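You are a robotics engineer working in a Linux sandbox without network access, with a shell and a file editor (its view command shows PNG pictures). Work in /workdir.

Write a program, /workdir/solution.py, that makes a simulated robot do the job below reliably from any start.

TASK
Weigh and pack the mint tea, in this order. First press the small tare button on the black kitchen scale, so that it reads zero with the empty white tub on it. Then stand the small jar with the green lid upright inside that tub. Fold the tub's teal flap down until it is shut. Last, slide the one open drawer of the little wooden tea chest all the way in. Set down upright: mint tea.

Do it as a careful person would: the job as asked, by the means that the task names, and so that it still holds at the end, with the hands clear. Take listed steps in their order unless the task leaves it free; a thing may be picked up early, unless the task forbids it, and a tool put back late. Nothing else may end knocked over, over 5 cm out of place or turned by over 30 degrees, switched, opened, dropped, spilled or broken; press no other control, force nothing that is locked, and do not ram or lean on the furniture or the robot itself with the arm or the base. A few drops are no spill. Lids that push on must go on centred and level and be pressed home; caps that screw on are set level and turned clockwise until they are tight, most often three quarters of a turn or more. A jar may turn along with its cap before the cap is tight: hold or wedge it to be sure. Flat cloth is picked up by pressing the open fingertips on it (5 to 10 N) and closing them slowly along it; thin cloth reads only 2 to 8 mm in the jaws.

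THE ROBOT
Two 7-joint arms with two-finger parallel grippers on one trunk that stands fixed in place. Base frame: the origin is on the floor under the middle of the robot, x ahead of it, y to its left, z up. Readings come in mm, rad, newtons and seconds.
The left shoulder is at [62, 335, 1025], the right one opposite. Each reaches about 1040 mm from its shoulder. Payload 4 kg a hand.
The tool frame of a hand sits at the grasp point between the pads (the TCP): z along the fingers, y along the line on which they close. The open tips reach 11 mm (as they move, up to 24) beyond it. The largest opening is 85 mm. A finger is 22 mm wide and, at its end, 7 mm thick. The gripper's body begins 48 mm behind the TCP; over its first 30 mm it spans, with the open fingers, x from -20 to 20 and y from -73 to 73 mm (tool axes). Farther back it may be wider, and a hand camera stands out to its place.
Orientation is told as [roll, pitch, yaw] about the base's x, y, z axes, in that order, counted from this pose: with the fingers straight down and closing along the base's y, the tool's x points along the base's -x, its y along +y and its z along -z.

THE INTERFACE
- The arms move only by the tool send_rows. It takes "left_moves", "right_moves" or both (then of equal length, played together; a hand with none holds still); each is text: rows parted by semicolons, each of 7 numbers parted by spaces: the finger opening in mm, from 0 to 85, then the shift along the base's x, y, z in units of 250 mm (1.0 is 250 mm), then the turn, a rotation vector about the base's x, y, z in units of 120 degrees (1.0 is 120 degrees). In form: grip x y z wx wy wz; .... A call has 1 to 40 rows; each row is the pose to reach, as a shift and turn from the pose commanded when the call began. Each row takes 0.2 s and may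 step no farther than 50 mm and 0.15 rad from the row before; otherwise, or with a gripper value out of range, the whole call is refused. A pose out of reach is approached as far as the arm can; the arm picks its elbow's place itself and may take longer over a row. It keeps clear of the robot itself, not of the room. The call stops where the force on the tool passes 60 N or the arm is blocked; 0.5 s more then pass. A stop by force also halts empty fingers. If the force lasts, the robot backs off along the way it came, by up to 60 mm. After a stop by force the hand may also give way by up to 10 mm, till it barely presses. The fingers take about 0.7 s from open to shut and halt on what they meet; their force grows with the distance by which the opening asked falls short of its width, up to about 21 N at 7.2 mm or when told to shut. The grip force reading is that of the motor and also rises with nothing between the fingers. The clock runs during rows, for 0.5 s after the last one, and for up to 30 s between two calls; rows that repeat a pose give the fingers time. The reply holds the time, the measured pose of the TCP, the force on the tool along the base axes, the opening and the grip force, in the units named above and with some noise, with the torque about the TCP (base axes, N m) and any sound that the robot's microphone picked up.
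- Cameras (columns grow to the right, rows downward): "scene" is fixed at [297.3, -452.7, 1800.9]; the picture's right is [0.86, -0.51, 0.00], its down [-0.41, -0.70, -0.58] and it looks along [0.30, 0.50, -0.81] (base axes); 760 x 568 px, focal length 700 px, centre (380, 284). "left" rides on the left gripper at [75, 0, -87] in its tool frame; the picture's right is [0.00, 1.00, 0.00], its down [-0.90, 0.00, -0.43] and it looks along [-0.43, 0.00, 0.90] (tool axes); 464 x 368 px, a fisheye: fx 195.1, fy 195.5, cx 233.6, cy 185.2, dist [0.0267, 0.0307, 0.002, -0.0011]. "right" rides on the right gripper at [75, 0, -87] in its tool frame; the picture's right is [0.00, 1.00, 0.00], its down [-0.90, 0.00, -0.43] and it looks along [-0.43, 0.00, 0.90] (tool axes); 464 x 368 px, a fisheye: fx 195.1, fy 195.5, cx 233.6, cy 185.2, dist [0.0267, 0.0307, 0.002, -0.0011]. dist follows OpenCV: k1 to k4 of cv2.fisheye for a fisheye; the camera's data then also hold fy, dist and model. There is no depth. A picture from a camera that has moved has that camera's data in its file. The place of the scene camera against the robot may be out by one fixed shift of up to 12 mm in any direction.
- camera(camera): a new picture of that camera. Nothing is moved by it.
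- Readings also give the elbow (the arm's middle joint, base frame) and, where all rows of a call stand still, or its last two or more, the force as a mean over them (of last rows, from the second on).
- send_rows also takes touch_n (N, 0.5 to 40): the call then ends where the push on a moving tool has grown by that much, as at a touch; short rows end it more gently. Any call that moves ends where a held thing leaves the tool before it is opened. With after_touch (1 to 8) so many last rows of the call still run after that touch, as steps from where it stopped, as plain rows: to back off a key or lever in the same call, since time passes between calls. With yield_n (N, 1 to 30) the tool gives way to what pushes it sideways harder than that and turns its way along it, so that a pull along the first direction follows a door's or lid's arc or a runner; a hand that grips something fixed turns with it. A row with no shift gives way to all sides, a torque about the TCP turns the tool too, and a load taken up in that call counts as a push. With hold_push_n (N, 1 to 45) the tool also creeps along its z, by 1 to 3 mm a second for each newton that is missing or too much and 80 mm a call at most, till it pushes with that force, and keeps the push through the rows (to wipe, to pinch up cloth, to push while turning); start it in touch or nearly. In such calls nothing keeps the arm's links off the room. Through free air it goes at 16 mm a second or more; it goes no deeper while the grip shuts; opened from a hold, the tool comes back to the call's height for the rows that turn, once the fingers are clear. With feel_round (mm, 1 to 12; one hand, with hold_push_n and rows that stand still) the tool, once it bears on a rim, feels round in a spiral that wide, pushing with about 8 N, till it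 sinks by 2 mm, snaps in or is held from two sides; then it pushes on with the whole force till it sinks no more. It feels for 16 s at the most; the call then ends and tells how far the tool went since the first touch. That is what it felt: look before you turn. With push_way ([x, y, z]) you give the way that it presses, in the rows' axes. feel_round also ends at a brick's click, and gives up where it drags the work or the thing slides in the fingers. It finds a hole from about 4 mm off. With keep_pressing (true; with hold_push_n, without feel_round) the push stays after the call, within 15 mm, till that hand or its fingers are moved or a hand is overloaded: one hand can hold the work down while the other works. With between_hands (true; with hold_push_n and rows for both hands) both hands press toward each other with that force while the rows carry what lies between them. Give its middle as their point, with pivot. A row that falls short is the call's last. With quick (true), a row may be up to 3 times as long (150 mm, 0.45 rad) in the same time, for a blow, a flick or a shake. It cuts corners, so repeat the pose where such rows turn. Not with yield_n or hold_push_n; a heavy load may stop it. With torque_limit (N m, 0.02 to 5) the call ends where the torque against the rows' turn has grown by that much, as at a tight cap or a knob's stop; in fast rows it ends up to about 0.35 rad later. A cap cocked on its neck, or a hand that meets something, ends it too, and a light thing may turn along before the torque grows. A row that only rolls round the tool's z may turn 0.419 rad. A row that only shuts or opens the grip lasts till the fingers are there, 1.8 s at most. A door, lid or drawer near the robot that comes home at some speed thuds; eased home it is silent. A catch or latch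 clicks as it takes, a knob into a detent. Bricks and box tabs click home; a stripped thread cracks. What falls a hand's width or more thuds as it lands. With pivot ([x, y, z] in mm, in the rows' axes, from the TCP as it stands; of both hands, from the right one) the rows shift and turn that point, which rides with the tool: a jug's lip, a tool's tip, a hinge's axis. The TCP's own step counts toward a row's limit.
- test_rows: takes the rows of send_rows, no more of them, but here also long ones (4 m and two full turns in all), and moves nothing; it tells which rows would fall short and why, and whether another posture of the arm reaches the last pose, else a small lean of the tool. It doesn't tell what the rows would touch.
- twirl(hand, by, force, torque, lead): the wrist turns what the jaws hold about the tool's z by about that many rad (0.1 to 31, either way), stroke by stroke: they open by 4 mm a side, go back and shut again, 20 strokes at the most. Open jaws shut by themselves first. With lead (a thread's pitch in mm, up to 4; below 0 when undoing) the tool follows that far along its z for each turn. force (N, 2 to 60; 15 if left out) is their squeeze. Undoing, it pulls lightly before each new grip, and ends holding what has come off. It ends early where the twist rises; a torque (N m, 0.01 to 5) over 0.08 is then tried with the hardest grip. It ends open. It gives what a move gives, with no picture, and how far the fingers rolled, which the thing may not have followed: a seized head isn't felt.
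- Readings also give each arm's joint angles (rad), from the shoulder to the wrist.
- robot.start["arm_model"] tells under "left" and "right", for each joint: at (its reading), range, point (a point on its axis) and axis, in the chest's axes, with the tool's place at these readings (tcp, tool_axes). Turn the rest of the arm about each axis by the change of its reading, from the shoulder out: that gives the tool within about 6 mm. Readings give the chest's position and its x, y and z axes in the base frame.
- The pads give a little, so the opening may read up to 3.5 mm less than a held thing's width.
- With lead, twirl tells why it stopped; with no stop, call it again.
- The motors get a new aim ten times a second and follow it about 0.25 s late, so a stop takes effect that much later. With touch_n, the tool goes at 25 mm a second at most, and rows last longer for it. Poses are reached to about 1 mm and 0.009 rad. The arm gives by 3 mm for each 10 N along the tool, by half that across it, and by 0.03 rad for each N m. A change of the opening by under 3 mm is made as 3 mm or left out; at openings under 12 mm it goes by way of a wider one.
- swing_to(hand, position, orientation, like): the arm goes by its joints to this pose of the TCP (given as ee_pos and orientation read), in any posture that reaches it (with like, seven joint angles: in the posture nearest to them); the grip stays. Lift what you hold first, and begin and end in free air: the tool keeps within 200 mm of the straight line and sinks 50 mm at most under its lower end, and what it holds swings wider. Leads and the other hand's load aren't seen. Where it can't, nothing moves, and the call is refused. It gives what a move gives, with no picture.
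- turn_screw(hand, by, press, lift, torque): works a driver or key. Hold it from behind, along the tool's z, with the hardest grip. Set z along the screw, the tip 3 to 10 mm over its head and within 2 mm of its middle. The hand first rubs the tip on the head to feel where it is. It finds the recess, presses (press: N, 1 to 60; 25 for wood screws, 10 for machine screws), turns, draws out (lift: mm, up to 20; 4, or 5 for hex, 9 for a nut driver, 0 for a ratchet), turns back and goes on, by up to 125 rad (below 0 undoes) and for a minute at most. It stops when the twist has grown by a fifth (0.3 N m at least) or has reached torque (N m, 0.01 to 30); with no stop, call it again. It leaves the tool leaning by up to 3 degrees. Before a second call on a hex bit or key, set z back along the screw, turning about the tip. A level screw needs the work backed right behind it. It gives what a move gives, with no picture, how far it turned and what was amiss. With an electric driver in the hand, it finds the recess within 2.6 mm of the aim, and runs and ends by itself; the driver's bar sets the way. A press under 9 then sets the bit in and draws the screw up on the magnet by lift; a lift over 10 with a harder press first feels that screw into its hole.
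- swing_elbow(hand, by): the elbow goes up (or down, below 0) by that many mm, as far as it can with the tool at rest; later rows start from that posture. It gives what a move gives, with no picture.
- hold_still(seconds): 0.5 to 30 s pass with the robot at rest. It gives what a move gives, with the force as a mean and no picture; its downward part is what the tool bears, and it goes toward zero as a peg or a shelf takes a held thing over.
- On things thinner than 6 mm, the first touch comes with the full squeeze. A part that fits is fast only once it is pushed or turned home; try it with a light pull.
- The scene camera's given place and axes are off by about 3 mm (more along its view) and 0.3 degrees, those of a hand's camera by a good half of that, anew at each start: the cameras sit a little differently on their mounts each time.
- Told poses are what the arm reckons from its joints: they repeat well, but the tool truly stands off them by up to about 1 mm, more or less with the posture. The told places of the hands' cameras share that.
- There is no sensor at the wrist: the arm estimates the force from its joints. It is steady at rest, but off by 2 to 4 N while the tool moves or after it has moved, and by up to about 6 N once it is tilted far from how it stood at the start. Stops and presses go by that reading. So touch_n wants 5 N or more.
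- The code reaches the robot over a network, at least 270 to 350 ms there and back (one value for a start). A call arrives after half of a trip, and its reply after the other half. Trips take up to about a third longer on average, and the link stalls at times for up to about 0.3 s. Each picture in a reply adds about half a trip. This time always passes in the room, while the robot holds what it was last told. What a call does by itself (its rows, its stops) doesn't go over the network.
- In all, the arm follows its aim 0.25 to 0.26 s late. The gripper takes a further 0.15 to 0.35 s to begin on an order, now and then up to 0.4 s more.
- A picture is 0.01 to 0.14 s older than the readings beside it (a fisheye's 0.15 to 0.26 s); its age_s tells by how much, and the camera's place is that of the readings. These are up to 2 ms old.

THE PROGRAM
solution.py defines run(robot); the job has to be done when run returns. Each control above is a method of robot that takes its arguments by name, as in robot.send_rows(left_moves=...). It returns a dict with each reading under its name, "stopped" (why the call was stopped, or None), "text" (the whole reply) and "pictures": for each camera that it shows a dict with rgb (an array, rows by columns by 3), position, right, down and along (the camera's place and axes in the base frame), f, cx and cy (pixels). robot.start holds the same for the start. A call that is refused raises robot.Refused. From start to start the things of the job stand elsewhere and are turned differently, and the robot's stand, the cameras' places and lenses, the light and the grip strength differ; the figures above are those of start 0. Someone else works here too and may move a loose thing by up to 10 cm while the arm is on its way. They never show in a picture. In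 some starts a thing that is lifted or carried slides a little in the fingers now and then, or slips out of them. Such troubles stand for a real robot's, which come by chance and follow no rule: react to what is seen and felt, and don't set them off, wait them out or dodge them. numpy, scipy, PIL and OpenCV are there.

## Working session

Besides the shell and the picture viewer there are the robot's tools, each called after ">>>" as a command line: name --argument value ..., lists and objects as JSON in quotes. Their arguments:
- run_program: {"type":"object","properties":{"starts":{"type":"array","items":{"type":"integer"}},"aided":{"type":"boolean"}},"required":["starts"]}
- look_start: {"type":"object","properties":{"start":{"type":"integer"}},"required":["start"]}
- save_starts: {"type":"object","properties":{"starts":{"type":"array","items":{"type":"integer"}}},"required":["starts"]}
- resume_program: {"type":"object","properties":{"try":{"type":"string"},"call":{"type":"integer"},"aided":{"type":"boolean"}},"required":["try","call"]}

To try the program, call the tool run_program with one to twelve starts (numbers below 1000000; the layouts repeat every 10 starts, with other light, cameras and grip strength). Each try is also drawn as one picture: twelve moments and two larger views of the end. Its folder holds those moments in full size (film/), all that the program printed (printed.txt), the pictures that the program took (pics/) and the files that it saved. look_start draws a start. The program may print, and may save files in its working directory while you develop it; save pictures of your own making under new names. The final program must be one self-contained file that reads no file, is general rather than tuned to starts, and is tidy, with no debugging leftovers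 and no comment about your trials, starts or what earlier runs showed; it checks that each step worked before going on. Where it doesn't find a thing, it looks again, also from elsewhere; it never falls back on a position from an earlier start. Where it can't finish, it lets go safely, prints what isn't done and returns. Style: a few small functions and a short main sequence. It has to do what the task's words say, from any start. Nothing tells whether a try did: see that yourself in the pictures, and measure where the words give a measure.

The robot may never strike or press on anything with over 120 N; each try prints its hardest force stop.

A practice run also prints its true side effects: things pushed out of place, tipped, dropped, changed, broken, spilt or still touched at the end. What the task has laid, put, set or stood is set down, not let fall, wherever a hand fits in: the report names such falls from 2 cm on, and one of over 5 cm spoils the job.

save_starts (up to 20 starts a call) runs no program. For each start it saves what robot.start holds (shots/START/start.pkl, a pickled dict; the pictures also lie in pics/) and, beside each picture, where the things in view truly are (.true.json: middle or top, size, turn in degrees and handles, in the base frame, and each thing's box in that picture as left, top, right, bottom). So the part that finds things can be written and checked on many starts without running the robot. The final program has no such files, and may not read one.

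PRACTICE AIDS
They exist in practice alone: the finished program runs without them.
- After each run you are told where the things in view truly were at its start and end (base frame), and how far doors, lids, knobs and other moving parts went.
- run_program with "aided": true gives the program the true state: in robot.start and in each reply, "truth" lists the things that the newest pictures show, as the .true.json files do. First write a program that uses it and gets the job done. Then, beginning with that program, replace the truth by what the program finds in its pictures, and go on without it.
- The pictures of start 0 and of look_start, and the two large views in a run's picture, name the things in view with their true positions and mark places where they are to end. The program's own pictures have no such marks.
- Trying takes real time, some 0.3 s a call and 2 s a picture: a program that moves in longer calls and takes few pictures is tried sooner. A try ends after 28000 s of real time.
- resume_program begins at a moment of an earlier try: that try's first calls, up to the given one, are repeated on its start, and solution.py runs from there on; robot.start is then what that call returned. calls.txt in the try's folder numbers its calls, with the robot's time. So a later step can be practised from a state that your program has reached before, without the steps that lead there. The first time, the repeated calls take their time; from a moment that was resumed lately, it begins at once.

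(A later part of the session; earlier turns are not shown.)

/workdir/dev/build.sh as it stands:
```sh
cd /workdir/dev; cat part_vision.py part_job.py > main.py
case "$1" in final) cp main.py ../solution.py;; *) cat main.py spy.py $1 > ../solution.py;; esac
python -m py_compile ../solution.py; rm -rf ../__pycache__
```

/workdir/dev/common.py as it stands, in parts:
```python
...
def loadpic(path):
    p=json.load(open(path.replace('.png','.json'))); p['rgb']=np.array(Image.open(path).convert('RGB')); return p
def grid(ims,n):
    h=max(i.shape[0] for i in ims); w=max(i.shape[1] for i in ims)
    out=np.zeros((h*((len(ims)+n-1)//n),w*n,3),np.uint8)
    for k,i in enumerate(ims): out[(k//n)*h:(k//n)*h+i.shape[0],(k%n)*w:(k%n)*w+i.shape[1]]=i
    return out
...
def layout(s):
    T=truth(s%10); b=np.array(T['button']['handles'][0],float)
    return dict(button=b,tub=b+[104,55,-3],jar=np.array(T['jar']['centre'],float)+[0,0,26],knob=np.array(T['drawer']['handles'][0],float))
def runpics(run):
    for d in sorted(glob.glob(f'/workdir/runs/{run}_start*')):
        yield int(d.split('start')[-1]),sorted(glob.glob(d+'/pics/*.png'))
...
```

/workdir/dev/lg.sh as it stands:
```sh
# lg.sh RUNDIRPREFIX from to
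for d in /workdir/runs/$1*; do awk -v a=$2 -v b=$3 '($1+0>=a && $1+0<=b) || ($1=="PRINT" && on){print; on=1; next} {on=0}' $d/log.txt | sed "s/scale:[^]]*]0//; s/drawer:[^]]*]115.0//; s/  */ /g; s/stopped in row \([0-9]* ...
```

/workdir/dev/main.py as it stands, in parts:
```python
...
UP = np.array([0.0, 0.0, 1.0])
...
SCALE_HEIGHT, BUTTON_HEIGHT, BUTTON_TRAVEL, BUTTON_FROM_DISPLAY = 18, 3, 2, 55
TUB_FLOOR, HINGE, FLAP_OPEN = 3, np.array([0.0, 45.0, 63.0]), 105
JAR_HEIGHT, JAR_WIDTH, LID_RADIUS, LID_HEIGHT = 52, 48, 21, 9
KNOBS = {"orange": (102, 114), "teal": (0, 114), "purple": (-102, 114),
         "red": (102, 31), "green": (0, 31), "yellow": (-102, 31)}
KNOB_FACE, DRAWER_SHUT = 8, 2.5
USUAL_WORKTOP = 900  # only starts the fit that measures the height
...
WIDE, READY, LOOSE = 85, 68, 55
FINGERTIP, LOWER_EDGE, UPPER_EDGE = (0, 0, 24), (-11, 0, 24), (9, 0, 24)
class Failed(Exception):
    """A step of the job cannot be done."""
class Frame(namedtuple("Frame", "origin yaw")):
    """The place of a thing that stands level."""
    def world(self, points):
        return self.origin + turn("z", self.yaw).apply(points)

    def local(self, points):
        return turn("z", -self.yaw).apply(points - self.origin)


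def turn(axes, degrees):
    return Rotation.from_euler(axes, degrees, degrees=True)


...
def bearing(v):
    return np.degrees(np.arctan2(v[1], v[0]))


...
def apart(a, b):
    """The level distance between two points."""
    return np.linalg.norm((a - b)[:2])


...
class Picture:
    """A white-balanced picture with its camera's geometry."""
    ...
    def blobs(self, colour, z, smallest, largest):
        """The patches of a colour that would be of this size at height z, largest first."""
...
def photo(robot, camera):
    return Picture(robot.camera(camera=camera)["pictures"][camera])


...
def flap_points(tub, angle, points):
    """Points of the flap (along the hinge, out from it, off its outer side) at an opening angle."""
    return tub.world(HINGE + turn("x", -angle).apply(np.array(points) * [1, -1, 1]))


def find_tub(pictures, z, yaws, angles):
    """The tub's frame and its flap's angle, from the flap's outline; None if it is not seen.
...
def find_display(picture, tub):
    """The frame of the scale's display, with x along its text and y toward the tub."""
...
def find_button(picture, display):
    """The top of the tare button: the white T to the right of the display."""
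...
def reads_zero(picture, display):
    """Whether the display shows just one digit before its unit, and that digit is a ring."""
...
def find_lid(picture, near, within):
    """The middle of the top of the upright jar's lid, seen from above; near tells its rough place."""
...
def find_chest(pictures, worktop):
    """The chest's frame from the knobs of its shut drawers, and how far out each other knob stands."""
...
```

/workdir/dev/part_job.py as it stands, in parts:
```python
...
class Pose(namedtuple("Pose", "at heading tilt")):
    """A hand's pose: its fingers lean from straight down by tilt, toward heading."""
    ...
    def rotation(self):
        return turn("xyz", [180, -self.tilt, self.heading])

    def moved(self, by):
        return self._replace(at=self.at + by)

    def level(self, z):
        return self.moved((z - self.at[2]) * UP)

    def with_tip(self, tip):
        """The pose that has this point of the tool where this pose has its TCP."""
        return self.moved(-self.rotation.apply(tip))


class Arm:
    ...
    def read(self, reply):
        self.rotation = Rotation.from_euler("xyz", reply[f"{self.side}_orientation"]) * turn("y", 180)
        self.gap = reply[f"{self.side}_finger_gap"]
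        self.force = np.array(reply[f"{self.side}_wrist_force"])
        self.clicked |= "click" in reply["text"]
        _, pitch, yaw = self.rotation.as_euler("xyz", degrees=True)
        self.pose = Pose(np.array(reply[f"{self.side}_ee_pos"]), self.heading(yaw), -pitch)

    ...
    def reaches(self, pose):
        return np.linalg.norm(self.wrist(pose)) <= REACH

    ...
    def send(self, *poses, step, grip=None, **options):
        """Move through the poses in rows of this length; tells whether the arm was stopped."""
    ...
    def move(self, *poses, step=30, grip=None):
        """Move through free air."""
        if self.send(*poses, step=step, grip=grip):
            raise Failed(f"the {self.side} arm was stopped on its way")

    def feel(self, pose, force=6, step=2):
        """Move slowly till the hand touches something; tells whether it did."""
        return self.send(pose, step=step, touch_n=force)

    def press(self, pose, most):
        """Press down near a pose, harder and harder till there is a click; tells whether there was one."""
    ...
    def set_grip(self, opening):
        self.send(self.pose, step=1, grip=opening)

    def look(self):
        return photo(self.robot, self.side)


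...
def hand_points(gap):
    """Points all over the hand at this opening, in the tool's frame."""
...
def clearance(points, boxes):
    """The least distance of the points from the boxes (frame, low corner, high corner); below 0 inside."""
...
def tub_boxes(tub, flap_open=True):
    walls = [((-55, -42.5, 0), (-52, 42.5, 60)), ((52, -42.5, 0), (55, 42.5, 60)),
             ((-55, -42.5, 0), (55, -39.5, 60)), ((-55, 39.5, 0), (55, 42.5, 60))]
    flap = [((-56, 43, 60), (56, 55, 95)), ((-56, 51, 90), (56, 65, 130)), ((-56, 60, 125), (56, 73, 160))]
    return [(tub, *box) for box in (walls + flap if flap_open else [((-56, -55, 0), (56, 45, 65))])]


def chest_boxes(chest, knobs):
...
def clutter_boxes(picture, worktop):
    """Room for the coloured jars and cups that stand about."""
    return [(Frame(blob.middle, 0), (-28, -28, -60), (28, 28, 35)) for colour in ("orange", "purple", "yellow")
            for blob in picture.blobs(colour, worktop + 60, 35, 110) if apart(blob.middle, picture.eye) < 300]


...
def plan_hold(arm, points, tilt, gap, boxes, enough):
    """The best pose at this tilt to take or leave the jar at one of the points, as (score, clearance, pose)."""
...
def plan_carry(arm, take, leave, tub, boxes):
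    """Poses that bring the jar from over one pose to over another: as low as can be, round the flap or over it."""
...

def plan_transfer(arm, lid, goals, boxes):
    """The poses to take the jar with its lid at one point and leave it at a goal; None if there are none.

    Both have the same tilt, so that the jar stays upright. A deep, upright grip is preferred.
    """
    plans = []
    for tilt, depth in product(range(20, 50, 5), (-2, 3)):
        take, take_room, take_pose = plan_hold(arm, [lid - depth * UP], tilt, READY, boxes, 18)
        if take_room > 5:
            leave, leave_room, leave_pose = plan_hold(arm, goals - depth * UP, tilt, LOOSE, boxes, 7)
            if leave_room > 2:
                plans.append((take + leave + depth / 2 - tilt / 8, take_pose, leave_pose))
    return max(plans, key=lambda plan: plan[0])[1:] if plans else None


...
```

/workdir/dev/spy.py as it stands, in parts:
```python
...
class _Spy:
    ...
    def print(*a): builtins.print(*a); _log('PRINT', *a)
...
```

```bash
cd /workdir/dev; python - <<'E'
s=open('part_job.py').read()
head=s[:s.index('def plan_transfer')]
tail='''def plan_transfer(arms, lid, goals, boxes):
    """The arm and the poses to take the jar with its lid at one point and leave it at a goal, or None.

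    Both poses have the same tilt, so that the jar stays upright. A deep, upright grip is preferred.
    """
    plans = []
    for arm, tilt, depth in product(arms, range(20, 50, 5), (-2, 3)):
        take, take_room, take_pose = plan_hold(arm, [lid - depth * UP], tilt, READY, boxes, 18)
        if take_room > 4:
            leave, leave_room, leave_pose = plan_hold(arm, goals - depth * UP, tilt, LOOSE, boxes, 7)
            if leave_room > -1:
                plans.append((take + leave + depth / 2 - tilt / 8, arm, take_pose, leave_pose))
    return max(plans, key=lambda plan: plan[0])[1:] if plans else None


def plan_push(arms, points, headings, tilts, boxes):
    """The arm, heading and tilt with which shut fingertips best reach all these points."""
    hand = hand_points(0)
    hand = hand[hand[:, 2] < -20]
    plans = []
    for arm, (rank, heading), tilt in product(arms, enumerate(headings), tilts):
        poses = [Pose(point, arm.heading(heading), tilt).with_tip(FINGERTIP) for point in points]
        if all(arm.reaches(pose.moved(10 * UP)) for pose in poses) and abs(poses[0].heading) <= 120:
            room = min(clearance(pose.at + pose.rotation.apply(hand), boxes) for pose in poses)
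            far = apart(points[0], arm.shoulder)
            plans.append((min(room, 20) - tilt / 5 - rank / 2 - far / 200, arm, poses[0].heading, tilt))
    if not plans:
        raise Failed("it is out of reach")
    return max(plans, key=lambda plan: plan[0])[1:]


# ---------------------------------------------------------------- the job


class Job:
    """The two arms, where the things were last seen, and the steps. Each step may be tried anew."""

    def __init__(self, robot):
        self.robot = robot
        self.arms = self.left, self.right = Arm(robot, "left"), Arm(robot, "right")
        self.high = self.left.pose.at[2]
        self.tub = self.flap = self.display = self.chest = self.knobs = self.jar = self.taken_at = None

    @property
    def worktop(self):
        return self.tub.origin[2] - SCALE_HEIGHT

    def boxes(self):
        scale = (self.display, (-85, -24, -SCALE_HEIGHT), (85, 196, 0))
        return tub_boxes(self.tub) + chest_boxes(self.chest, self.knobs) + [scale]

    def in_tub(self, point):
        return np.all(abs(self.tub.local(point)[:2]) < [50, 38])

    def tub_goals(self):
        """Where the lid's top may end: in the tub's middle, or a little toward the hinge."""
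        return self.tub.world([[0, y, TUB_FLOOR + JAR_HEIGHT] for y in (0, 6)])

    def standing_at(self, point):
        """Where the lid's top is when the jar stands at this spot: in the tub, on the scale or on the worktop."""
        on_scale = np.all(abs(self.display.local(point)[:2] - [0, 86]) < [85, 110])
        base = SCALE_HEIGHT + TUB_FLOOR if self.in_tub(point) else SCALE_HEIGHT if on_scale else 0
        return np.array([*point[:2], self.worktop + base + JAR_HEIGHT])

    # Getting about and looking

    def rest(self, arm):
        pose = Pose(np.array([380, 520 if arm is self.left else -350, self.high]), 0, 25)
        if np.linalg.norm(arm.pose.at - pose.at) > 20:
            arm.move(arm.pose.level(self.high), pose)

    def travel(self, arm, pose, grip=None):
        """Go up, over everything and down to a pose, with the other arm out of the way."""
        self.rest(self.right if arm is self.left else self.left)
        arm.move(arm.pose.level(self.high), pose.level(self.high), pose, grip=grip)

    def look_down(self, at):
        """A picture from above a point, or from as near as an arm gets."""
        arm = self.right if apart(at, self.right.shoulder) < 880 else self.left
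        self.travel(arm, Pose(at, bearing(at - arm.shoulder) / 2, 32).level(self.high))
        if arm.gap < WIDE - 5:
            arm.set_grip(WIDE)
        return arm.look()

    def overviews(self):
        """Sets of pictures of the whole worktop, each set from other places."""
        for left_y, right_y, heading in ((400, -150, 20), (170, -380, 15), (560, 80, 5)):
            places = [(self.left, left_y), (self.right, right_y)]
            for arm, y in sorted(places, key=lambda place: -place[0].sign * place[1]):
                arm.move(arm.pose.level(self.high), Pose(np.array([440, y, self.high]), -arm.sign * heading, 42))
            yield [self.right.look(), self.left.look(), photo(self.robot, "scene")]

    def tub_views(self):
        """Pictures from above, each from another place, in which the tub is found anew."""
        for offset in ([-70, -40, 0], [-120, -70, 0], [-90, 40, 0]):
            picture = self.look_down(self.tub.origin + offset)
            found = find_tub([picture], self.tub.origin[2], [self.tub.yaw], (FLAP_OPEN, 50, 0))
            if found:
                self.tub, self.flap = found
                self.display = find_display(picture, self.tub) or self.display
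                yield picture
        raise Failed("the tub on the scale is not to be seen")

    def green_spots(self, pictures):
        """Green patches of the jar's size, nearest to the work first."""
        work = (self.tub.origin + self.chest.origin) / 2 if self.jar is None else self.jar
        spots = [blob.middle for picture in pictures for blob in picture.blobs("green", self.worktop + 45, 32, 80)]
        return sorted((spot for spot in spots if apart(spot, work) < 550), key=lambda spot: apart(spot, work))

    def jar_spots(self):
        """Places to look for the jar: where it was, then wherever something green shows."""
        if self.jar is not None:
            yield self.jar
        for pictures in self.overviews():
            spots = self.green_spots(pictures)
            yield from [spot for k, spot in enumerate(spots) if all(apart(spot, s) > 70 for s in spots[:k])][:2]

    def see_jar(self):
        """Find the standing jar from above; gives the boxes of what stands round it."""
        for spot in self.jar_spots():
            picture = self.look_down(spot)
            lid = find_lid(picture, self.standing_at(spot), 160)
            if lid is not None:
                self.jar = self.standing_at(lid)
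                return self.boxes() + clutter_boxes(picture, self.worktop)
        raise Failed("no upright jar is to be seen")

    def see_chest(self):
        """Find the chest anew from close by; gives the colour of the knob that stands out most."""
        for side, heading in ((20, -15), (100, -30), (-60, 0)):
            self.travel(self.left, Pose(self.chest.world([-200, side, 140]), self.chest.yaw + heading, 52), grip=WIDE)
            found = find_chest([self.left.look()], self.worktop)
            if found and (len(found[1]) == len(KNOBS) or max(found[1].values()) > 2 * DRAWER_SHUT):
                self.chest, self.knobs = found
                return max(self.knobs, key=self.knobs.get)
        raise Failed("the chest's knobs are not to be seen")

    # Handling the jar

    def take_jar(self, arm, pose):
        """Grip the jar, looking again on the way down in case it has been moved."""
        self.travel(arm, pose.moved(70 * UP), grip=READY)
        lid = find_lid(arm.look(), self.jar, 15)
        if lid is None:
            raise Failed("the jar is not where it was")
        pose = pose._replace(at=np.array([*lid[:2], pose.at[2]]))
        arm.move(pose.moved(35 * UP), step=12)
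        if arm.feel(pose, force=8, step=5) or find_lid(arm.look(), self.standing_at(lid), 8) is None:
            raise Failed("the jar is not between the fingers")
        self.taken_at = arm, pose
        arm.set_grip(0)
        self.check_hold(arm)

    def check_hold(self, arm):
        if arm.gap < JAR_WIDTH - 4:
            arm.wait(1)
        if arm.gap < 2 * LID_RADIUS - 6:
            self.jar, self.taken_at = arm.pose.at, None
            raise Failed("the jar is not in the fingers")

    def carry(self, arm, *poses):
        stopped = arm.send(*poses, step=20)
        self.check_hold(arm)
        if stopped:
            raise Failed("the arm was stopped with the jar in hand")

    def lower_jar(self, arm, pose):
        """Feel the jar down to a pose; tells whether it came to stand at about that height."""
        touched = arm.feel(pose.moved(25 * UP), step=5) or arm.feel(pose.moved(-12 * UP))
        self.check_hold(arm)
        return touched and arm.pose.at[2] < pose.at[2] + 25

    def let_go(self, arm):
        self.jar, self.taken_at = arm.pose.at, None
        arm.set_grip(LOOSE)
        arm.move(arm.pose.moved(60 * UP), step=12)

    def stand_jar(self, arm, pose):
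        """Carry the held jar to a pose on the worktop and leave it standing there."""
        self.carry(arm, *plan_carry(arm, arm.pose, pose, self.tub, self.boxes()), pose.moved(40 * UP))
        self.lower_jar(arm, pose)
        self.let_go(arm)

    def put_back(self):
        """Stand a jar that is still in the hand where it was taken from."""
        if self.taken_at:
            self.stand_jar(*self.taken_at)

    def bring_nearer(self, boxes):
        """Stand the jar on a free spot between the things, from where a hand can get it into the tub."""
        corner = self.display.origin
        spots = [self.standing_at(corner + a * (self.jar - corner) + b * (self.chest.origin - corner))
                 for a, b in product(np.arange(0.1, 0.9, 0.1), repeat=2) if a + b < 1]
        spots.sort(key=lambda spot: apart(spot, corner) / 3 - min(clearance([spot - 40 * UP], boxes), 110))
        for spot in spots[:4]:
            plan = plan_transfer(self.arms, self.jar, spot[None], boxes)
            if plan and plan_transfer(self.arms, spot, self.tub_goals(), boxes):
                arm, take, leave = plan
                self.take_jar(arm, take)
                return self.stand_jar(arm, leave)
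        raise Failed("neither hand can get at the jar")

    def into_tub(self, arm, take, leave, boxes):
        """Take the jar to the tub, aim by what the hand's camera shows there, and stand it inside."""
        way = plan_carry(arm, take, leave, self.tub, boxes)
        self.take_jar(arm, take)
        self.carry(arm, *way)
        picture = arm.look()
        found = find_tub([picture], self.tub.origin[2], [self.tub.yaw], [self.flap])
        if not found or apart(found[0].origin, self.tub.origin) > 15:
            raise Failed("the tub is not where it was")
        lid = find_lid(picture, arm.pose.at, 25)
        aim = found[0].origin - self.tub.origin - (0 if lid is None else lid - arm.pose.at)
        leave = leave.moved(aim * [1, 1, 0])
        self.carry(arm, leave.moved(68 * UP))
        if not self.lower_jar(arm, leave):
            raise Failed("the jar did not get down to the tub's floor")
        self.let_go(arm)

    # The steps

    def survey(self):
        for pictures in self.overviews():
            found = find_tub(pictures, USUAL_WORKTOP, range(0, 360, 60), [FLAP_OPEN])
            if found:
                self.tub = found[0]
                self.high = self.worktop + 270
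                chest = find_chest(pictures[:2], self.worktop) or find_chest(pictures, self.worktop)
                if chest:
                    self.chest, self.knobs = chest
                    self.jar = next(iter(self.green_spots(pictures[:2]) + self.green_spots(pictures)), None)
                    return
        raise Failed("the tub or the chest is not to be seen")

    def tare(self):
        self.display = None
        next(picture for picture in self.tub_views() if self.display)
        button = self.display.world([BUTTON_FROM_DISPLAY, 0, BUTTON_HEIGHT])
        arm, *lean = plan_push(self.arms, [button], (20, 0, 40, -20, 60), range(25, 50, 5), self.boxes())
        self.travel(arm, Pose(button + 70 * UP, *lean).with_tip(LOWER_EDGE), grip=WIDE)
        picture = arm.look()
        self.display = find_display(picture, self.tub)
        seen = self.display and find_button(picture, self.display)
        if seen is None or apart(seen, button) > 15:
            raise Failed("the tare button is not where it was")
        top = Pose(seen, *lean).with_tip(LOWER_EDGE)
        arm.move(top.moved(15 * UP), step=12, grip=0)
        clicked = arm.press(top, most=25)
        felt = (arm.pose.at[2] + BUTTON_TRAVEL - top.at[2]) * UP
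        if clicked:  # the touch tells the heights more closely than the pictures did
            self.tub, self.display, self.chest = (Frame(origin + felt, yaw) for origin, yaw
                                                  in (self.tub, self.display, self.chest))
        arm.move(top.moved(70 * UP))
        for _ in range(2):
            arm.wait(1.5)
            if reads_zero(arm.look(), self.display):
                return
        raise Failed("the scale does not read zero")

    def pack_jar(self):
        for _ in range(3):
            lid = find_lid(next(self.tub_views()), self.tub_goals()[0], 45)
            if lid is not None and self.in_tub(lid):
                return
            boxes = self.see_jar()
            if self.in_tub(self.jar):
                return
            plan = plan_transfer(self.arms, self.jar, self.tub_goals(), boxes)
            if plan:
                self.into_tub(*plan, boxes)
            else:
                self.bring_nearer(boxes)
        raise Failed("the jar does not stand in the tub")

    def shut_flap(self):
        def behind(angle):
            return flap_points(self.tub, angle, [0, 84 if angle < 60 else 88, 9])

        next(self.tub_views())
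        start = behind(self.flap + 3) + turn("z", self.tub.yaw).apply([0, 22 * (self.flap > 80), 0])
        start[2] = max(start[2], behind(min(self.flap + 3, 90))[2])
        sweep = [start] + [behind(angle) for angle in np.arange(min(self.flap, 100), 12, -6)]
        seat = flap_points(self.tub, 0, [0, 83, 1.5])
        headings = [self.tub.yaw + along - side * np.cos(np.radians(along))
                    for side in (0, 15, -15, 30, -30) for along in (0, 180)]
        arm, *lean = plan_push(self.arms, [start + 30 * UP, seat], headings, (50, 55),
                               chest_boxes(self.chest, self.knobs))
        sweep = [Pose(point, *lean).with_tip(FINGERTIP) for point in sweep]
        seat = Pose(seat, *lean).with_tip(LOWER_EDGE)
        self.travel(arm, sweep[0].moved(35 * UP), grip=0)
        arm.move(*sweep, seat.moved(16 * UP), step=8)
        caught = arm.press(seat, most=42) or abs(arm.pose.at[2] - seat.at[2]) < 4
        arm.move(arm.pose.moved(60 * UP), step=15)
        next(self.tub_views())
        if self.flap > 20 or not caught:
            raise Failed("the flap has not caught")

    def push_drawer(self, colour, force):
        """Push a drawer by its knob till it is felt to stop; tells whether it is seen to be shut."""
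        def knob(out):
            return self.chest.world([-out - KNOB_FACE, *KNOBS[colour]])

        out = self.knobs[colour]
        headings = self.chest.yaw + np.array([0, -15, 15, -30, 30])
        arm, *lean = plan_push(self.arms, [knob(out + 25), knob(out / 2), knob(0)], headings, (50, 55, 60),
                               tub_boxes(self.tub, flap_open=False) + chest_boxes(self.chest, {}))
        start, near, home, back = (Pose(knob(x), *lean).with_tip(UPPER_EDGE) for x in (out + 25, 10, -8, 35))
        self.travel(arm, start, grip=0)
        arm.feel(near, force=20, step=5)
        arm.feel(home, force, step=0.8)
        arm.move(back, step=10)
        arm.move(Pose(knob(100) + 70 * UP, *lean))
        found = find_chest([arm.look()], self.worktop)
        return found and found[1].get(colour, np.inf) < DRAWER_SHUT

    def shut_drawer(self):
        for force in (6, 10, 15):
            colour = self.see_chest()
            if self.knobs[colour] < DRAWER_SHUT or self.push_drawer(colour, force):
                return
        raise Failed("the drawer still stands out")

    def withdraw(self):
        for arm in sorted(self.arms, key=lambda arm: arm.pose.at[2]):
            self.rest(arm)

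    def attempt(self, step, tries):
        for _ in range(tries):
            try:
                self.put_back()
                step()
                return True
            except (Failed, self.robot.Refused) as trouble:
                print(f"{step.__name__}: {trouble}")
        return False


def run(robot):
    job = Job(robot)
    steps = [("find the things", job.survey, 2), ("tare the scale", job.tare, 4),
             ("stand the jar in the tub", job.pack_jar, 6), ("shut the flap", job.shut_flap, 3),
             ("shut the drawer", job.shut_drawer, 2)]
    while steps and job.attempt(*steps[0][1:]):
        steps.pop(0)
    job.attempt(job.withdraw, 3)
    print("Not done: " + ", ".join(step[0] for step in steps) if steps else "All done.")
'''
head=head.replace('''    def look(self):''','''    def wait(self, seconds):
        self.read(self.robot.hold_still(seconds=seconds))

    def look(self):''')
open('part_job.py','w').write(head+tail)
E
bash build.sh; python -m pyflakes main.py 2>&1 | head; cat > a.py <<'E'
from common import *
from main import *
np.set_printoptions(precision=1,suppress=True,linewidth=200)
for run in ('008','009'):
  for s,fs in runpics(run):
    fs=fs[3:]; Y=layout(s); P=[Picture(loadpic(f)) for f in fs[:4]]
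    a=find_tub(P[:3],900,range(0,360,60),[105])[0]
    for Q in (P[:2],P[:3]):
        c=find_chest(Q,a.origin[2]-18); print(s,c and (c[0].origin-Y['knob']-[115,0,-31],round(c[0].yaw,1),{k:round(v) for k,v in c[1].items()}))
E
python a.py | sed 's/np.float64//g; s/array//g'
```

```text
python3.13: No module named pyflakes
10 (([-1.7, -5.2,  1.5]), (0.8), {'teal': -2, 'purple': 0, 'red': 1, 'green': 111, 'yellow': 1})
10 (([-1.4, -4. ,  1.5]), (0.6), {'orange': -1, 'teal': -2, 'purple': 0, 'red': 2, 'green': 111, 'yellow': 1})
11 (([-10. ,  -4.1,   1.3]), (0.9), {'orange': 1, 'teal': -2, 'purple': 2, 'red': 0, 'yellow': -1})
11 (([-10. ,  -4.1,   1.3]), (0.9), {'orange': 1, 'teal': -2, 'purple': 2, 'red': 0, 'green': 98, 'yellow': -1})
12 (([-6. ,  0.4,  3.5]), (1.0), {'orange': 0, 'teal': -2, 'purple': 0, 'red': 1, 'green': 112, 'yellow': 1})
12 (([-6. ,  0.4,  3.5]), (1.0), {'orange': 0, 'teal': -2, 'purple': 0, 'red': 1, 'green': 112, 'yellow': 1})
13 (([-11.6,  -2.7,   1.8]), (0.8), {'orange': 2, 'teal': -1, 'purple': 0, 'red': -1, 'green': 109, 'yellow': 0})
13 (([-11.6,  -2.7,   1.8]), (0.8), {'orange': 2, 'teal': -1, 'purple': 0, 'red': -1, 'green': 109, 'yellow': 0})
```

```bash
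cd /workdir/dev; python - <<'E'
s=open('part_job.py').read()
s=s.replace('''    def see_chest(self):''','''    def note_chest(self, pictures):
        """Take the chest's place from pictures that show its open drawer or all its knobs; tells whether they do."""
        found = find_chest(pictures, self.worktop)
        if found and (len(found[1]) == len(KNOBS) or max(found[1].values()) > 2 * DRAWER_SHUT):
            self.chest, self.knobs = found
            return True
        return False

    def see_chest(self):''')
s=s.replace('''            found = find_chest([self.left.look()], self.worktop)
            if found and (len(found[1]) == len(KNOBS) or max(found[1].values()) > 2 * DRAWER_SHUT):
                self.chest, self.knobs = found
                return''','''            if self.note_chest([self.left.look()]):
                return''')
s=s.replace('''                chest = find_chest(pictures[:2], self.worktop) or find_chest(pictures, self.worktop)
                if chest:
                    self.chest, self.knobs = chest
                    self.jar = next(iter(self.green_spots(pictures[:2]) + self.green_spots(pictures)), None)
''','''                if self.note_chest(pictures):
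                    self.jar = next(iter(self.green_spots(pictures)), None)
''')
s=s.replace('''                self.jar = self.standing_at(lid)
                return self.boxes()''','''                self.jar = self.standing_at(lid)
                self.note_chest([picture])
                return self.boxes()''')
open('part_job.py','w').write(s)
E
bash build.sh; cat > a.py <<'E'
from common import *
from main import *
np.set_printoptions(precision=1,suppress=True,linewidth=200)
for run in ('008','009'):
  for s,fs in runpics(run):
    fs=fs[3:]; Y=layout(s)
    for k in (4,7):
        c=find_chest([Picture(loadpic(fs[k-1]))],940); print(s,k,c and (c[0].origin-Y['knob']-[115,0,-31],round(c[0].yaw,1),{k:round(v) for k,v in c[1].items()}))
E
python a.py | sed 's/np.float64//g; s/array//g'
```

```text
10 4 (([ 0.1, -0.6,  0. ]), (0.9), {'teal': -2, 'purple': 0, 'red': 1, 'green': 112, 'yellow': 1})
10 7 (([ 0.1, -1.8,  0. ]), (0.3), {'orange': 0, 'teal': -1, 'purple': 1, 'red': 1, 'green': 113, 'yellow': 0})
11 4 (([-3.2, -1.1,  0. ]), (0.3), {'orange': 0, 'teal': 0, 'purple': 1, 'red': 0, 'yellow': -1})
11 7 (([-3.2,  1. ,  0. ]), (0.2), {'orange': 0, 'teal': 0, 'purple': 0, 'red': 1, 'green': 111, 'yellow': 0})
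12 4 (([0.3, 2.3, 0. ]), (0.5), {'teal': -1, 'purple': 0, 'red': 0, 'yellow': 0})
12 7 (([-0.6,  1. ,  0. ]), (0.6), {'teal': -1, 'purple': 1, 'red': 1, 'green': 114})
13 4 (([-5.8, -2.9,  0. ]), (0.7), {'teal': -1, 'purple': 2, 'red': 0, 'green': 111, 'yellow': -1})
13 7 (([-2.8, -1.7,  0. ]), (0.3), {'orange': -1, 'teal': -1, 'purple': 0, 'red': 1, 'green': 113, 'yellow': 0})
```

>>> run_program --starts '[13,14,15,16,17,18,19]' --aided true

```text
start 13: the program ran to its end; ended at 166 s after 65 calls; force stops 0; side effects: none; picture: runs/011_start13/film.png
truly, at the start (base frame, mm): kitchen scale tare button middle [538.0, -185.0, 959.0], slid to -0.0 (shut 0.0, open 2.0); mint tea jar middle [767.0, 3.0, 966.0], turned 67.0 degrees; dummy keeper tub top [642.0, -130.0, 961.0], turned 0.0 degrees; dummy keeper lid middle [642.0, -72.0, 1071.0], turned to 105.0 degrees (shut 0.0, open 105.0); mint tea drawer middle [846.0, 100.0, 972.0], slid to 115.0 (shut 0.0, open 115.0); dummy keeper tub middle [642.0, -130.0, 988.0], turned 0.0 degrees; kitchen scale middle [624.0, -130.0, 949.0], turned -90.0 degrees
truly, at the end (base frame, mm): kitchen scale tare button middle [538.0, -185.0, 959.0], slid to -0.0 (shut 0.0, open 2.0); dummy keeper tub top [642.0, -129.0, 961.0], turned 0.0 degrees; dummy keeper lid middle [642.0, -135.0, 1021.0], turned to -0.0 degrees (shut 0.0, open 105.0); mint tea drawer middle [961.0, 100.0, 972.0], slid to 0.0 (shut 0.0, open 115.0); dummy keeper tub middle [642.0, -129.0, 988.0], turned 0.0 degrees; kitchen scale middle [624.0, -130.0, 949.0], turned -90.0 degrees; mango baby food middle [716.0, 366.0, 995.0], turned -18.0 degrees; baby jar carousel middle [740.0, 440.0, 969.0], turned to -0.0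 degrees (shut 0.0, open 360.0)
truly, parts that move: kitchen scale tare button slides from 0 (shut) to 2 (open) mm: -0 at the start, -0 to 1.5 on the way, -0 at the end; dummy keeper lid turns from 0 (shut) to 105 (open) degrees: 105 at the start, -0 to 105 on the way, -0 at the end; mint tea drawer slides from 0 (shut) to 115 (open) mm: 115 at the start, -0 to 115 on the way, 0 at the end; baby jar carousel turns from 0 (shut) to 360 (open) degrees: -0 at the start, -0 to -0 on the way, -0 at the end; berry tea drawer slides from 0 (shut) to 115 (open) mm: 0 at the start, 0 to 0 on the way, 0 at the end; fennel tea drawer slides from 0 (shut) to 115 (open) mm: 0 at the start, 0 to 0 on the way, 0 at the end; camomile tea drawer slides from 0 (shut) to 115 (open) mm: 0 at the start, 0 to 0 on the way, 0 at the end; alarm battery flap turns from 0 (shut) to 150 (open) degrees: 0 at the start, 0 to 0 on the way, 0 at the end
All done.

start 14: the program ran to its end; ended at 157 s after 61 calls; force stops 0; side effects: none; picture: runs/011_start14/film.png
truly, at the start (base frame, mm): kitchen scale tare button middle [594.0, -225.0, 959.0], slid to -0.0 (shut 0.0, open 2.0); mint tea jar middle [767.0, 48.0, 966.0], turned 138.0 degrees; dummy keeper lid middle [698.0, -112.0, 1071.0], turned to 105.0 degrees (shut 0.0, open 105.0); mint tea drawer middle [846.0, 100.0, 972.0], slid to 115.0 (shut 0.0, open 115.0)
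truly, at the end (base frame, mm): kitchen scale tare button middle [594.0, -225.0, 959.0], slid to -0.0 (shut 0.0, open 2.0); dummy keeper tub top [698.0, -170.0, 961.0], turned 0.0 degrees; dummy keeper lid middle [698.0, -176.0, 1021.0], turned to -0.0 degrees (shut 0.0, open 105.0); mint tea drawer middle [961.0, 100.0, 972.0], slid to 0.0 (shut 0.0, open 115.0); mango baby food middle [716.0, 366.0, 995.0], turned -18.0 degrees; dummy keeper tub middle [698.0, -170.0, 988.0], turned 0.0 degrees; kitchen scale middle [680.0, -170.0, 949.0], turned -90.0 degrees; baby jar carousel middle [740.0, 440.0, 969.0], turned to -0.0 degrees (shut 0.0, open 360.0)
truly, parts that move: kitchen scale tare button slides from 0 (shut) to 2 (open) mm: -0 at the start, -0 to 1.6 on the way, -0 at the end; dummy keeper lid turns from 0 (shut) to 105 (open) degrees: 105 at the start, -0 to 105 on the way, -0 at the end; mint tea drawer slides from 0 (shut) to 115 (open) mm: 115 at the start, -0 to 115 on the way, 0 at the end; baby jar carousel turns from 0 (shut) to 360 (open) degrees: -0 at the start, -0 to -0 on the way, -0 at the end; alarm battery flap turns from 0 (shut) to 150 (open) degrees: 0 at the start, 0 to 0 on the way, 0 at the end; berry tea drawer slides from 0 (shut) to 115 (open) mm: 0 at the start, 0 to 0 on the way, 0 at the end; camomile tea drawer slides from 0 (shut) to 115 (open) mm: 0 at the start, 0 to 0 on the way, 0 at the end; fennel tea drawer slides from 0 (shut) to 115 (open) mm: 0 at the start, 0 to 0 on the way, 0 at the end
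All done.

start 15: the program ran to its end; ended at 43 s after 33 calls; force stops 0; side effects: none; picture: runs/011_start15/film.png
truly, at the start (base frame, mm): kitchen scale tare button middle [627.0, -185.0, 959.0], slid to -0.0 (shut 0.0, open 2.0); mint tea jar middle [544.0, -51.0, 966.0], turned -158.0 degrees; dummy keeper tub top [731.0, -130.0, 961.0], turned 0.0 degrees; dummy keeper lid middle [731.0, -72.0, 1071.0], turned to 105.0 degrees (shut 0.0, open 105.0); mint tea drawer middle [846.0, 100.0, 972.0], slid to 115.0 (shut 0.0, open 115.0)
truly, at the end (base frame, mm): kitchen scale tare button middle [627.0, -185.0, 959.0], slid to -0.0 (shut 0.0, open 2.0); mint tea jar middle [544.0, -51.0, 966.0], turned -158.0 degrees; dummy keeper tub top [731.0, -130.0, 961.0], turned 0.0 degrees; dummy keeper lid middle [731.0, -72.0, 1071.0], turned to 105.0 degrees (shut 0.0, open 105.0); mint tea drawer middle [846.0, 100.0, 972.0], slid to 115.0 (shut 0.0, open 115.0); mango baby food middle [716.0, 366.0, 995.0], turned -18.0 degrees; baby jar carousel middle [740.0, 440.0, 969.0], turned to -0.0 degrees (shut 0.0, open 360.0)
truly, parts that move: kitchen scale tare button slides from 0 (shut) to 2 (open) mm: -0 at the start, -0 to -0 on the way, -0 at the end; dummy keeper lid turns from 0 (shut) to 105 (open) degrees: 105 at the start, 105 to 105 on the way, 105 at the end; mint tea drawer slides from 0 (shut) to 115 (open) mm: 115 at the start, 115 to 115 on the way, 115 at the end; baby jar carousel turns from 0 (shut) to 360 (open) degrees: -0 at the start, -0 to -0 on the way, -0 at the end
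survey: row 1 steps farther than a row can; nothing moved
tare: the tare button is not where it was
tare: the tare button is not where it was
tare: the tub on the scale is not to be seen
tare: the tub on the scale is not to be seen
Not done: tare the scale, stand the jar in the tub, shut the flap, shut the drawer

start 16: the program ran to its end; ended at 52 s after 39 calls; force stops 0; side effects: none; picture: runs/011_start16/film.png
truly, at the start (base frame, mm): kitchen scale tare button middle [697.0, -235.0, 959.0], slid to -0.0 (shut 0.0, open 2.0); mint tea jar middle [566.0, 130.0, 966.0], turned 97.0 degrees; dummy keeper lid middle [801.0, -122.0, 1071.0], turned to 105.0 degrees (shut 0.0, open 105.0); mint tea drawer middle [846.0, 50.0, 972.0], slid to 115.0 (shut 0.0, open 115.0)
truly, at the end (base frame, mm): kitchen scale tare button middle [697.0, -235.0, 959.0], slid to -0.0 (shut 0.0, open 2.0); mint tea jar middle [566.0, 130.0, 966.0], turned 97.0 degrees; dummy keeper tub top [801.0, -180.0, 961.0], turned 0.0 degrees; dummy keeper lid middle [801.0, -122.0, 1071.0], turned to 105.0 degrees (shut 0.0, open 105.0); mint tea drawer middle [846.0, 50.0, 972.0], slid to 115.0 (shut 0.0, open 115.0); mango baby food middle [716.0, 316.0, 995.0], turned -18.0 degrees
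truly, parts that move: kitchen scale tare button slides from 0 (shut) to 2 (open) mm: -0 at the start, -0 to -0 on the way, -0 at the end; dummy keeper lid turns from 0 (shut) to 105 (open) degrees: 105 at the start, 105 to 105 on the way, 105 at the end; mint tea drawer slides from 0 (shut) to 115 (open) mm: 115 at the start, 115 to 115 on the way, 115 at the end; baby jar carousel turns from 0 (shut) to 360 (open) degrees: -0 at the start, -0 to -0 on the way, -0 at the end
survey: row 1 steps farther than a row can; nothing moved
tare: row 1 steps farther than a row can; nothing moved
tare: row 1 steps farther than a row can; nothing moved
tare: the tub on the scale is not to be seen
tare: the tub on the scale is not to be seen
Not done: tare the scale, stand the jar in the tub, shut the flap, shut the drawer

start 17: the program ran to its end; ended at 116 s after 56 calls; force stops 0; side effects: none; picture: runs/011_start17/film.png
truly, at the start (base frame, mm): kitchen scale tare button middle [511.0, -185.0, 959.0], slid to -0.0 (shut 0.0, open 2.0); mint tea jar middle [714.0, 127.0, 966.0], turned -178.0 degrees; dummy keeper tub top [615.0, -130.0, 961.0], turned 0.0 degrees; dummy keeper lid middle [615.0, -72.0, 1071.0], turned to 105.0 degrees (shut 0.0, open 105.0); mint tea drawer middle [846.0, 100.0, 972.0], slid to 115.0 (shut 0.0, open 115.0); dummy keeper tub middle [615.0, -130.0, 988.0], turned 0.0 degrees; kitchen scale middle [597.0, -130.0, 949.0], turned -90.0 degrees
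truly, at the end (base frame, mm): kitchen scale tare button middle [511.0, -185.0, 959.0], slid to -0.0 (shut 0.0, open 2.0); mint tea jar middle [714.0, 127.0, 966.0], turned -178.0 degrees; dummy keeper tub top [615.0, -130.0, 961.0], turned 0.0 degrees; dummy keeper lid middle [615.0, -72.0, 1071.0], turned to 105.0 degrees (shut 0.0, open 105.0); mint tea drawer middle [846.0, 100.0, 972.0], slid to 115.0 (shut 0.0, open 115.0); dummy keeper tub middle [615.0, -130.0, 988.0], turned 0.0 degrees; kitchen scale middle [597.0, -130.0, 949.0], turned -90.0 degrees; mango baby food middle [716.0, 366.0, 995.0], turned -18.0 degrees; baby jar carousel middle [740.0, 440.0, 969.0], turned to -0.0 degrees (shut 0.0, open 360.0)
truly, parts that move: kitchen scale tare button slides from 0 (shut) to 2 (open) mm: -0 at the start, -0 to 0.5 on the way, -0 at the end; dummy keeper lid turns from 0 (shut) to 105 (open) degrees: 105 at the start, 105 to 105 on the way, 105 at the end; mint tea drawer slides from 0 (shut) to 115 (open) mm: 115 at the start, 115 to 115 on the way, 115 at the end; baby jar carousel turns from 0 (shut) to 360 (open) degrees: -0 at the start, -0 to -0 on the way, -0 at the end
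tare: the scale does not read zero
tare: the scale does not read zero
tare: the scale does not read zero
tare: the scale does not read zero
Not done: tare the scale, stand the jar in the tub, shut the flap, shut the drawer

start 18: the program ran to its end; ended at 162 s after 62 calls; force stops 0; side effects: none; picture: runs/011_start18/film.png
truly, at the start (base frame, mm): kitchen scale tare button middle [512.0, -185.0, 959.0], slid to -0.0 (shut 0.0, open 2.0); mint tea jar middle [521.0, 224.0, 966.0], turned -102.0 degrees; dummy keeper lid middle [616.0, -72.0, 1071.0], turned to 105.0 degrees (shut 0.0, open 105.0); mint tea drawer middle [846.0, 100.0, 972.0], slid to 115.0 (shut 0.0, open 115.0); dummy keeper tub middle [616.0, -130.0, 988.0], turned 0.0 degrees; kitchen scale middle [598.0, -130.0, 949.0], turned -90.0 degrees
truly, at the end (base frame, mm): kitchen scale tare button middle [512.0, -185.0, 959.0], slid to -0.0 (shut 0.0, open 2.0); dummy keeper lid middle [615.0, -135.0, 1021.0], turned to -0.0 degrees (shut 0.0, open 105.0); mint tea drawer middle [961.0, 100.0, 972.0], slid to -0.0 (shut 0.0, open 115.0); dummy keeper tub middle [615.0, -129.0, 988.0], turned 0.0 degrees; kitchen scale middle [598.0, -130.0, 949.0], turned -90.0 degrees; mango baby food middle [716.0, 366.0, 995.0], turned -18.0 degrees; baby jar carousel middle [740.0, 440.0, 969.0], turned to -0.0 degrees (shut 0.0, open 360.0)
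truly, parts that move: kitchen scale tare button slides from 0 (shut) to 2 (open) mm: -0 at the start, -0 to 1.5 on the way, -0 at the end; dummy keeper lid turns from 0 (shut) to 105 (open) degrees: 105 at the start, -0 to 105 on the way, -0 at the end; mint tea drawer slides from 0 (shut) to 115 (open) mm: 115 at the start, -0 to 115 on the way, -0 at the end; baby jar carousel turns from 0 (shut) to 360 (open) degrees: -0 at the start, -0 to -0 on the way, -0 at the end; vegetable top drawer slides from 0 (shut) to 420 (open) mm: 0 at the start, 0 to 0 on the way, 0 at the end; rooibos tea drawer slides from 0 (shut) to 115 (open) mm: 0 at the start, 0 to 0 on the way, 0 at the end; breakfast tea drawer slides from 0 (shut) to 115 (open) mm: 0 at the start, 0 to 0 on the way, 0 at the end; berry tea drawer slides from 0 (shut) to 115 (open) mm: 0 at the start, 0 to 0 on the way, 0 at the end
All done.

start 19: the program ran to its end; ended at 161 s after 63 calls; force stops 0; side effects: none; picture: runs/011_start19/film.png
truly, at the start (base frame, mm): kitchen scale tare button middle [644.0, -162.0, 959.0], slid to -0.0 (shut 0.0, open 2.0); mint tea jar middle [561.0, 119.0, 966.0], turned 89.0 degrees; dummy keeper tub top [748.0, -107.0, 961.0], turned 0.0 degrees; dummy keeper lid middle [748.0, -49.0, 1071.0], turned to 105.0 degrees (shut 0.0, open 105.0); mint tea drawer middle [896.0, 50.0, 972.0], slid to 115.0 (shut 0.0, open 115.0)
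truly, at the end (base frame, mm): kitchen scale tare button middle [644.0, -162.0, 959.0], slid to -0.0 (shut 0.0, open 2.0); dummy keeper lid middle [749.0, -114.0, 1021.0], turned to -0.0 degrees (shut 0.0, open 105.0); mint tea drawer middle [1011.0, 50.0, 972.0], slid to 0.0 (shut 0.0, open 115.0)
truly, parts that move: kitchen scale tare button slides from 0 (shut) to 2 (open) mm: -0 at the start, -0 to 1.6 on the way, -0 at the end; dummy keeper lid turns from 0 (shut) to 105 (open) degrees: 105 at the start, -0 to 105 on the way, -0 at the end; mint tea drawer slides from 0 (shut) to 115 (open) mm: 115 at the start, -0 to 115 on the way, 0 at the end; baby jar carousel turns from 0 (shut) to 360 (open) degrees: -0 at the start, -0 to -0 on the way, -0 at the end; berry tea drawer slides from 0 (shut) to 115 (open) mm: 0 at the start, 0 to 0 on the way, 0 at the end; fennel tea drawer slides from 0 (shut) to 115 (open) mm: 0 at the start, 0 to 0 on the way, 0 at the end; camomile tea drawer slides from 0 (shut) to 115 (open) mm: 0 at the start, 0 to 0 on the way, 0 at the end; alarm battery flap turns from 0 (shut) to 150 (open) degrees: 0 at the start, 0 to 0 on the way, 0 at the end
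All done.
```

```bash
cd /workdir; bash dev/lg.sh 011_start15 1 14 130; bash dev/lg.sh 011_start17 8 30 150 | sed 's/jar:.*//'; cd dev; cat > a.py <<'E'
from common import *
from main import *
np.set_printoptions(precision=1,suppress=True,linewidth=200)
ims=[]
for s,fs in runpics('011'):
    fs=fs[3:]; Y=layout(s); P=[Picture(loadpic(f)) for f in fs[:3]]
    a=find_tub(P[:3],900,range(0,360,60),[105])
    print(s,a and (a[0].origin-Y['tub'],round(a[0].yaw,1)))
    if s in (15,16): ims+=[cv2.resize(loadpic(f)['rgb'],(464,368)) for f in fs[:3]]
Image.fromarray(grid(ims,3)).save('/workdir/view/a.png')
E
python a.py | sed 's/np.float64//g; s/array//g'
```

```text
1 8.7 move<overviews<survey l [423.9,339.8,1227.7] h-53 t34 F [3.0,-2.0,1.5] g 85.3 
2 11.5 move<overviews<survey l [440.2,399.7,1226.9] h-20 t42 F [3.0,-0.9,0.5] g 85.3 
3 15.0 move<overviews<survey r [326.4,-487.8,1227.4] h142 t10 F [-0.9,-0.2,1.7] g 85.3 ['right hand out of reach,approached as far
PRINT survey: row 1 steps farther than a row can; nothing moved
4 16.5 move<overviews<survey l [440.1,399.8,1227.1] h-20 t42 F [3.1,-1.0,1.2] g 85.3 
5 17.7 move<overviews<survey r [327.3,-486.7,1226.4] h142 t10 F [-1.5,-0.6,0.0] g 85.3 ['right hand out of reach,approached as far
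6 PIC 1 right overviews<survey jar:[544,-51,966]0 lid:[731,-72,1071]105.0 
7 PIC 2 left overviews<survey jar:[544,-51,966]0 lid:[731,-72,1071]105.0 
8 PIC 3 scene overviews<survey jar:[544,-51,966]0 lid:[731,-72,1071]105.0 
9 22.6 move<rest<travel<look_down<tub_views<<genexpr><tare l [379.4,521.1,1212.0] h-0 t25 F [2.3,-1.3,1.1] g 85.3 
10 24.1 tr<look_down<tub_views<<genexpr><tare r [341.7,-472.4,1212.0] h136 t10 F [-0.9,-0.5,-0.2] g 85.3 ['right hand out of reach
11 PIC 4 right look_down<tub_views<<genexpr><tare jar:[544,-51,966]0 lid:[731,-72,1071]105.0 
12 25.8 tr<tare r [342.2,-471.7,1212.1] h136 t10 F [-1.0,-0.3,0.9] g 85.3 ['right hand out of reach,approached as far as the arm c
13 PIC 5 right tare jar:[544,-51,966]0 lid:[731,-72,1071]105.0 
PRINT tare: the tare button is not where it was
14 27.5 tr<look_down<tub_views<<genexpr><tare r [342.0,-471.9,1211.0] h136 t10 F [-1.4,0.2,0.7] g 85.3 ['right hand out of reach,a
8 28.3 move<rest<travel<look_down<tub_views<<genexpr><tare l [379.6,520.5,1217.4] h0 t25 F [-0.5,0.3,0.5] g 85.3 
9 30.8 tr<look_down<tub_views<<genexpr><tare r [542.3,-171.2,1217.8] h9 t32 F [0.3,-2.0,0.0] g 85.3 
10 PIC 4 right look_down<tub_views<<genexpr><tare 
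11 34.6 tr<tare r [510.7,-186.9,1064.4] h20 t25 F [0.2,-0.9,-1.8] g 85.3 
12 PIC 5 right tare 
13 36.9 move<tare r [513.0,-184.8,1010.4] h20 t25 F [0.9,-0.6,-1.5] g 0.0 
14 40.3 feel<press<tare r [512.1,-184.8,985.5] h20 t25 F [1.8,-0.8,1.6] g 0.0 
15 41.9 move<tare r [511.5,-185.5,1065.5] h20 t25 F [0.3,-0.5,-2.3] g 0.0 
16 44.2 wait<tare r [511.5,-185.5,1065.5] h20 t25 F [0.4,0.0,-1.8] g 0.0 
17 PIC 6 right tare 
18 47.0 wait<tare r [511.5,-185.5,1065.5] h20 t25 F [0.4,0.0,-1.8] g 0.0 
19 PIC 7 right tare 
PRINT tare: the scale does not read zero
20 50.7 tr<look_down<tub_views<<genexpr><tare r [544.4,-173.0,1217.1] h9 t32 F [-0.5,-1.5,-1.4] g 0.0 
21 52.3 set_grip<look_down<tub_views<<genexpr><tare r [544.6,-173.5,1217.2] h9 t32 F [0.2,-0.7,-0.7] g 85.0 
22 PIC 8 right look_down<tub_views<<genexpr><tare 
23 56.0 tr<tare r [512.6,-186.9,1065.4] h20 t25 F [1.0,1.2,-0.2] g 85.3 
24 PIC 9 right tare 
25 58.9 move<tare r [511.9,-185.6,1009.9] h20 t25 F [-0.2,0.0,-1.6] g 0.0 
26 62.3 feel<press<tare r [512.3,-184.8,985.8] h20 t25 F [1.4,-2.2,-0.4] g 0.0 
27 63.7 move<tare r [511.5,-185.8,1065.5] h20 t25 F [0.9,-0.3,-1.2] g 0.0 
28 66.0 wait<tare r [511.8,-186.0,1065.1] h20 t25 F [0.9,-0.2,-1.1] g 0.0 
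29 PIC 10 right tare 
30 68.8 wait<tare r [511.8,-186.0,1065.0] h20 t25 F [0.9,-0.3,-1.2] g 0.0 
13 (([-4.1,  0.1,  2. ]), (0.5))
14 (([-1. ,  0.1,  4.8]), (-0.2))
15 (([ 4.6, -8. ,  1.8]), (-0.1))
16 (([ 3.2,  1.3, -0.6]), (0.4))
17 (([-2.1, -0.7,  7.8]), (2.0))
18 (([ 0.3,  0.3, -3.2]), (-0.1))
19 (([ 3. ,  1.7, -6.3]), (-0.2))
```

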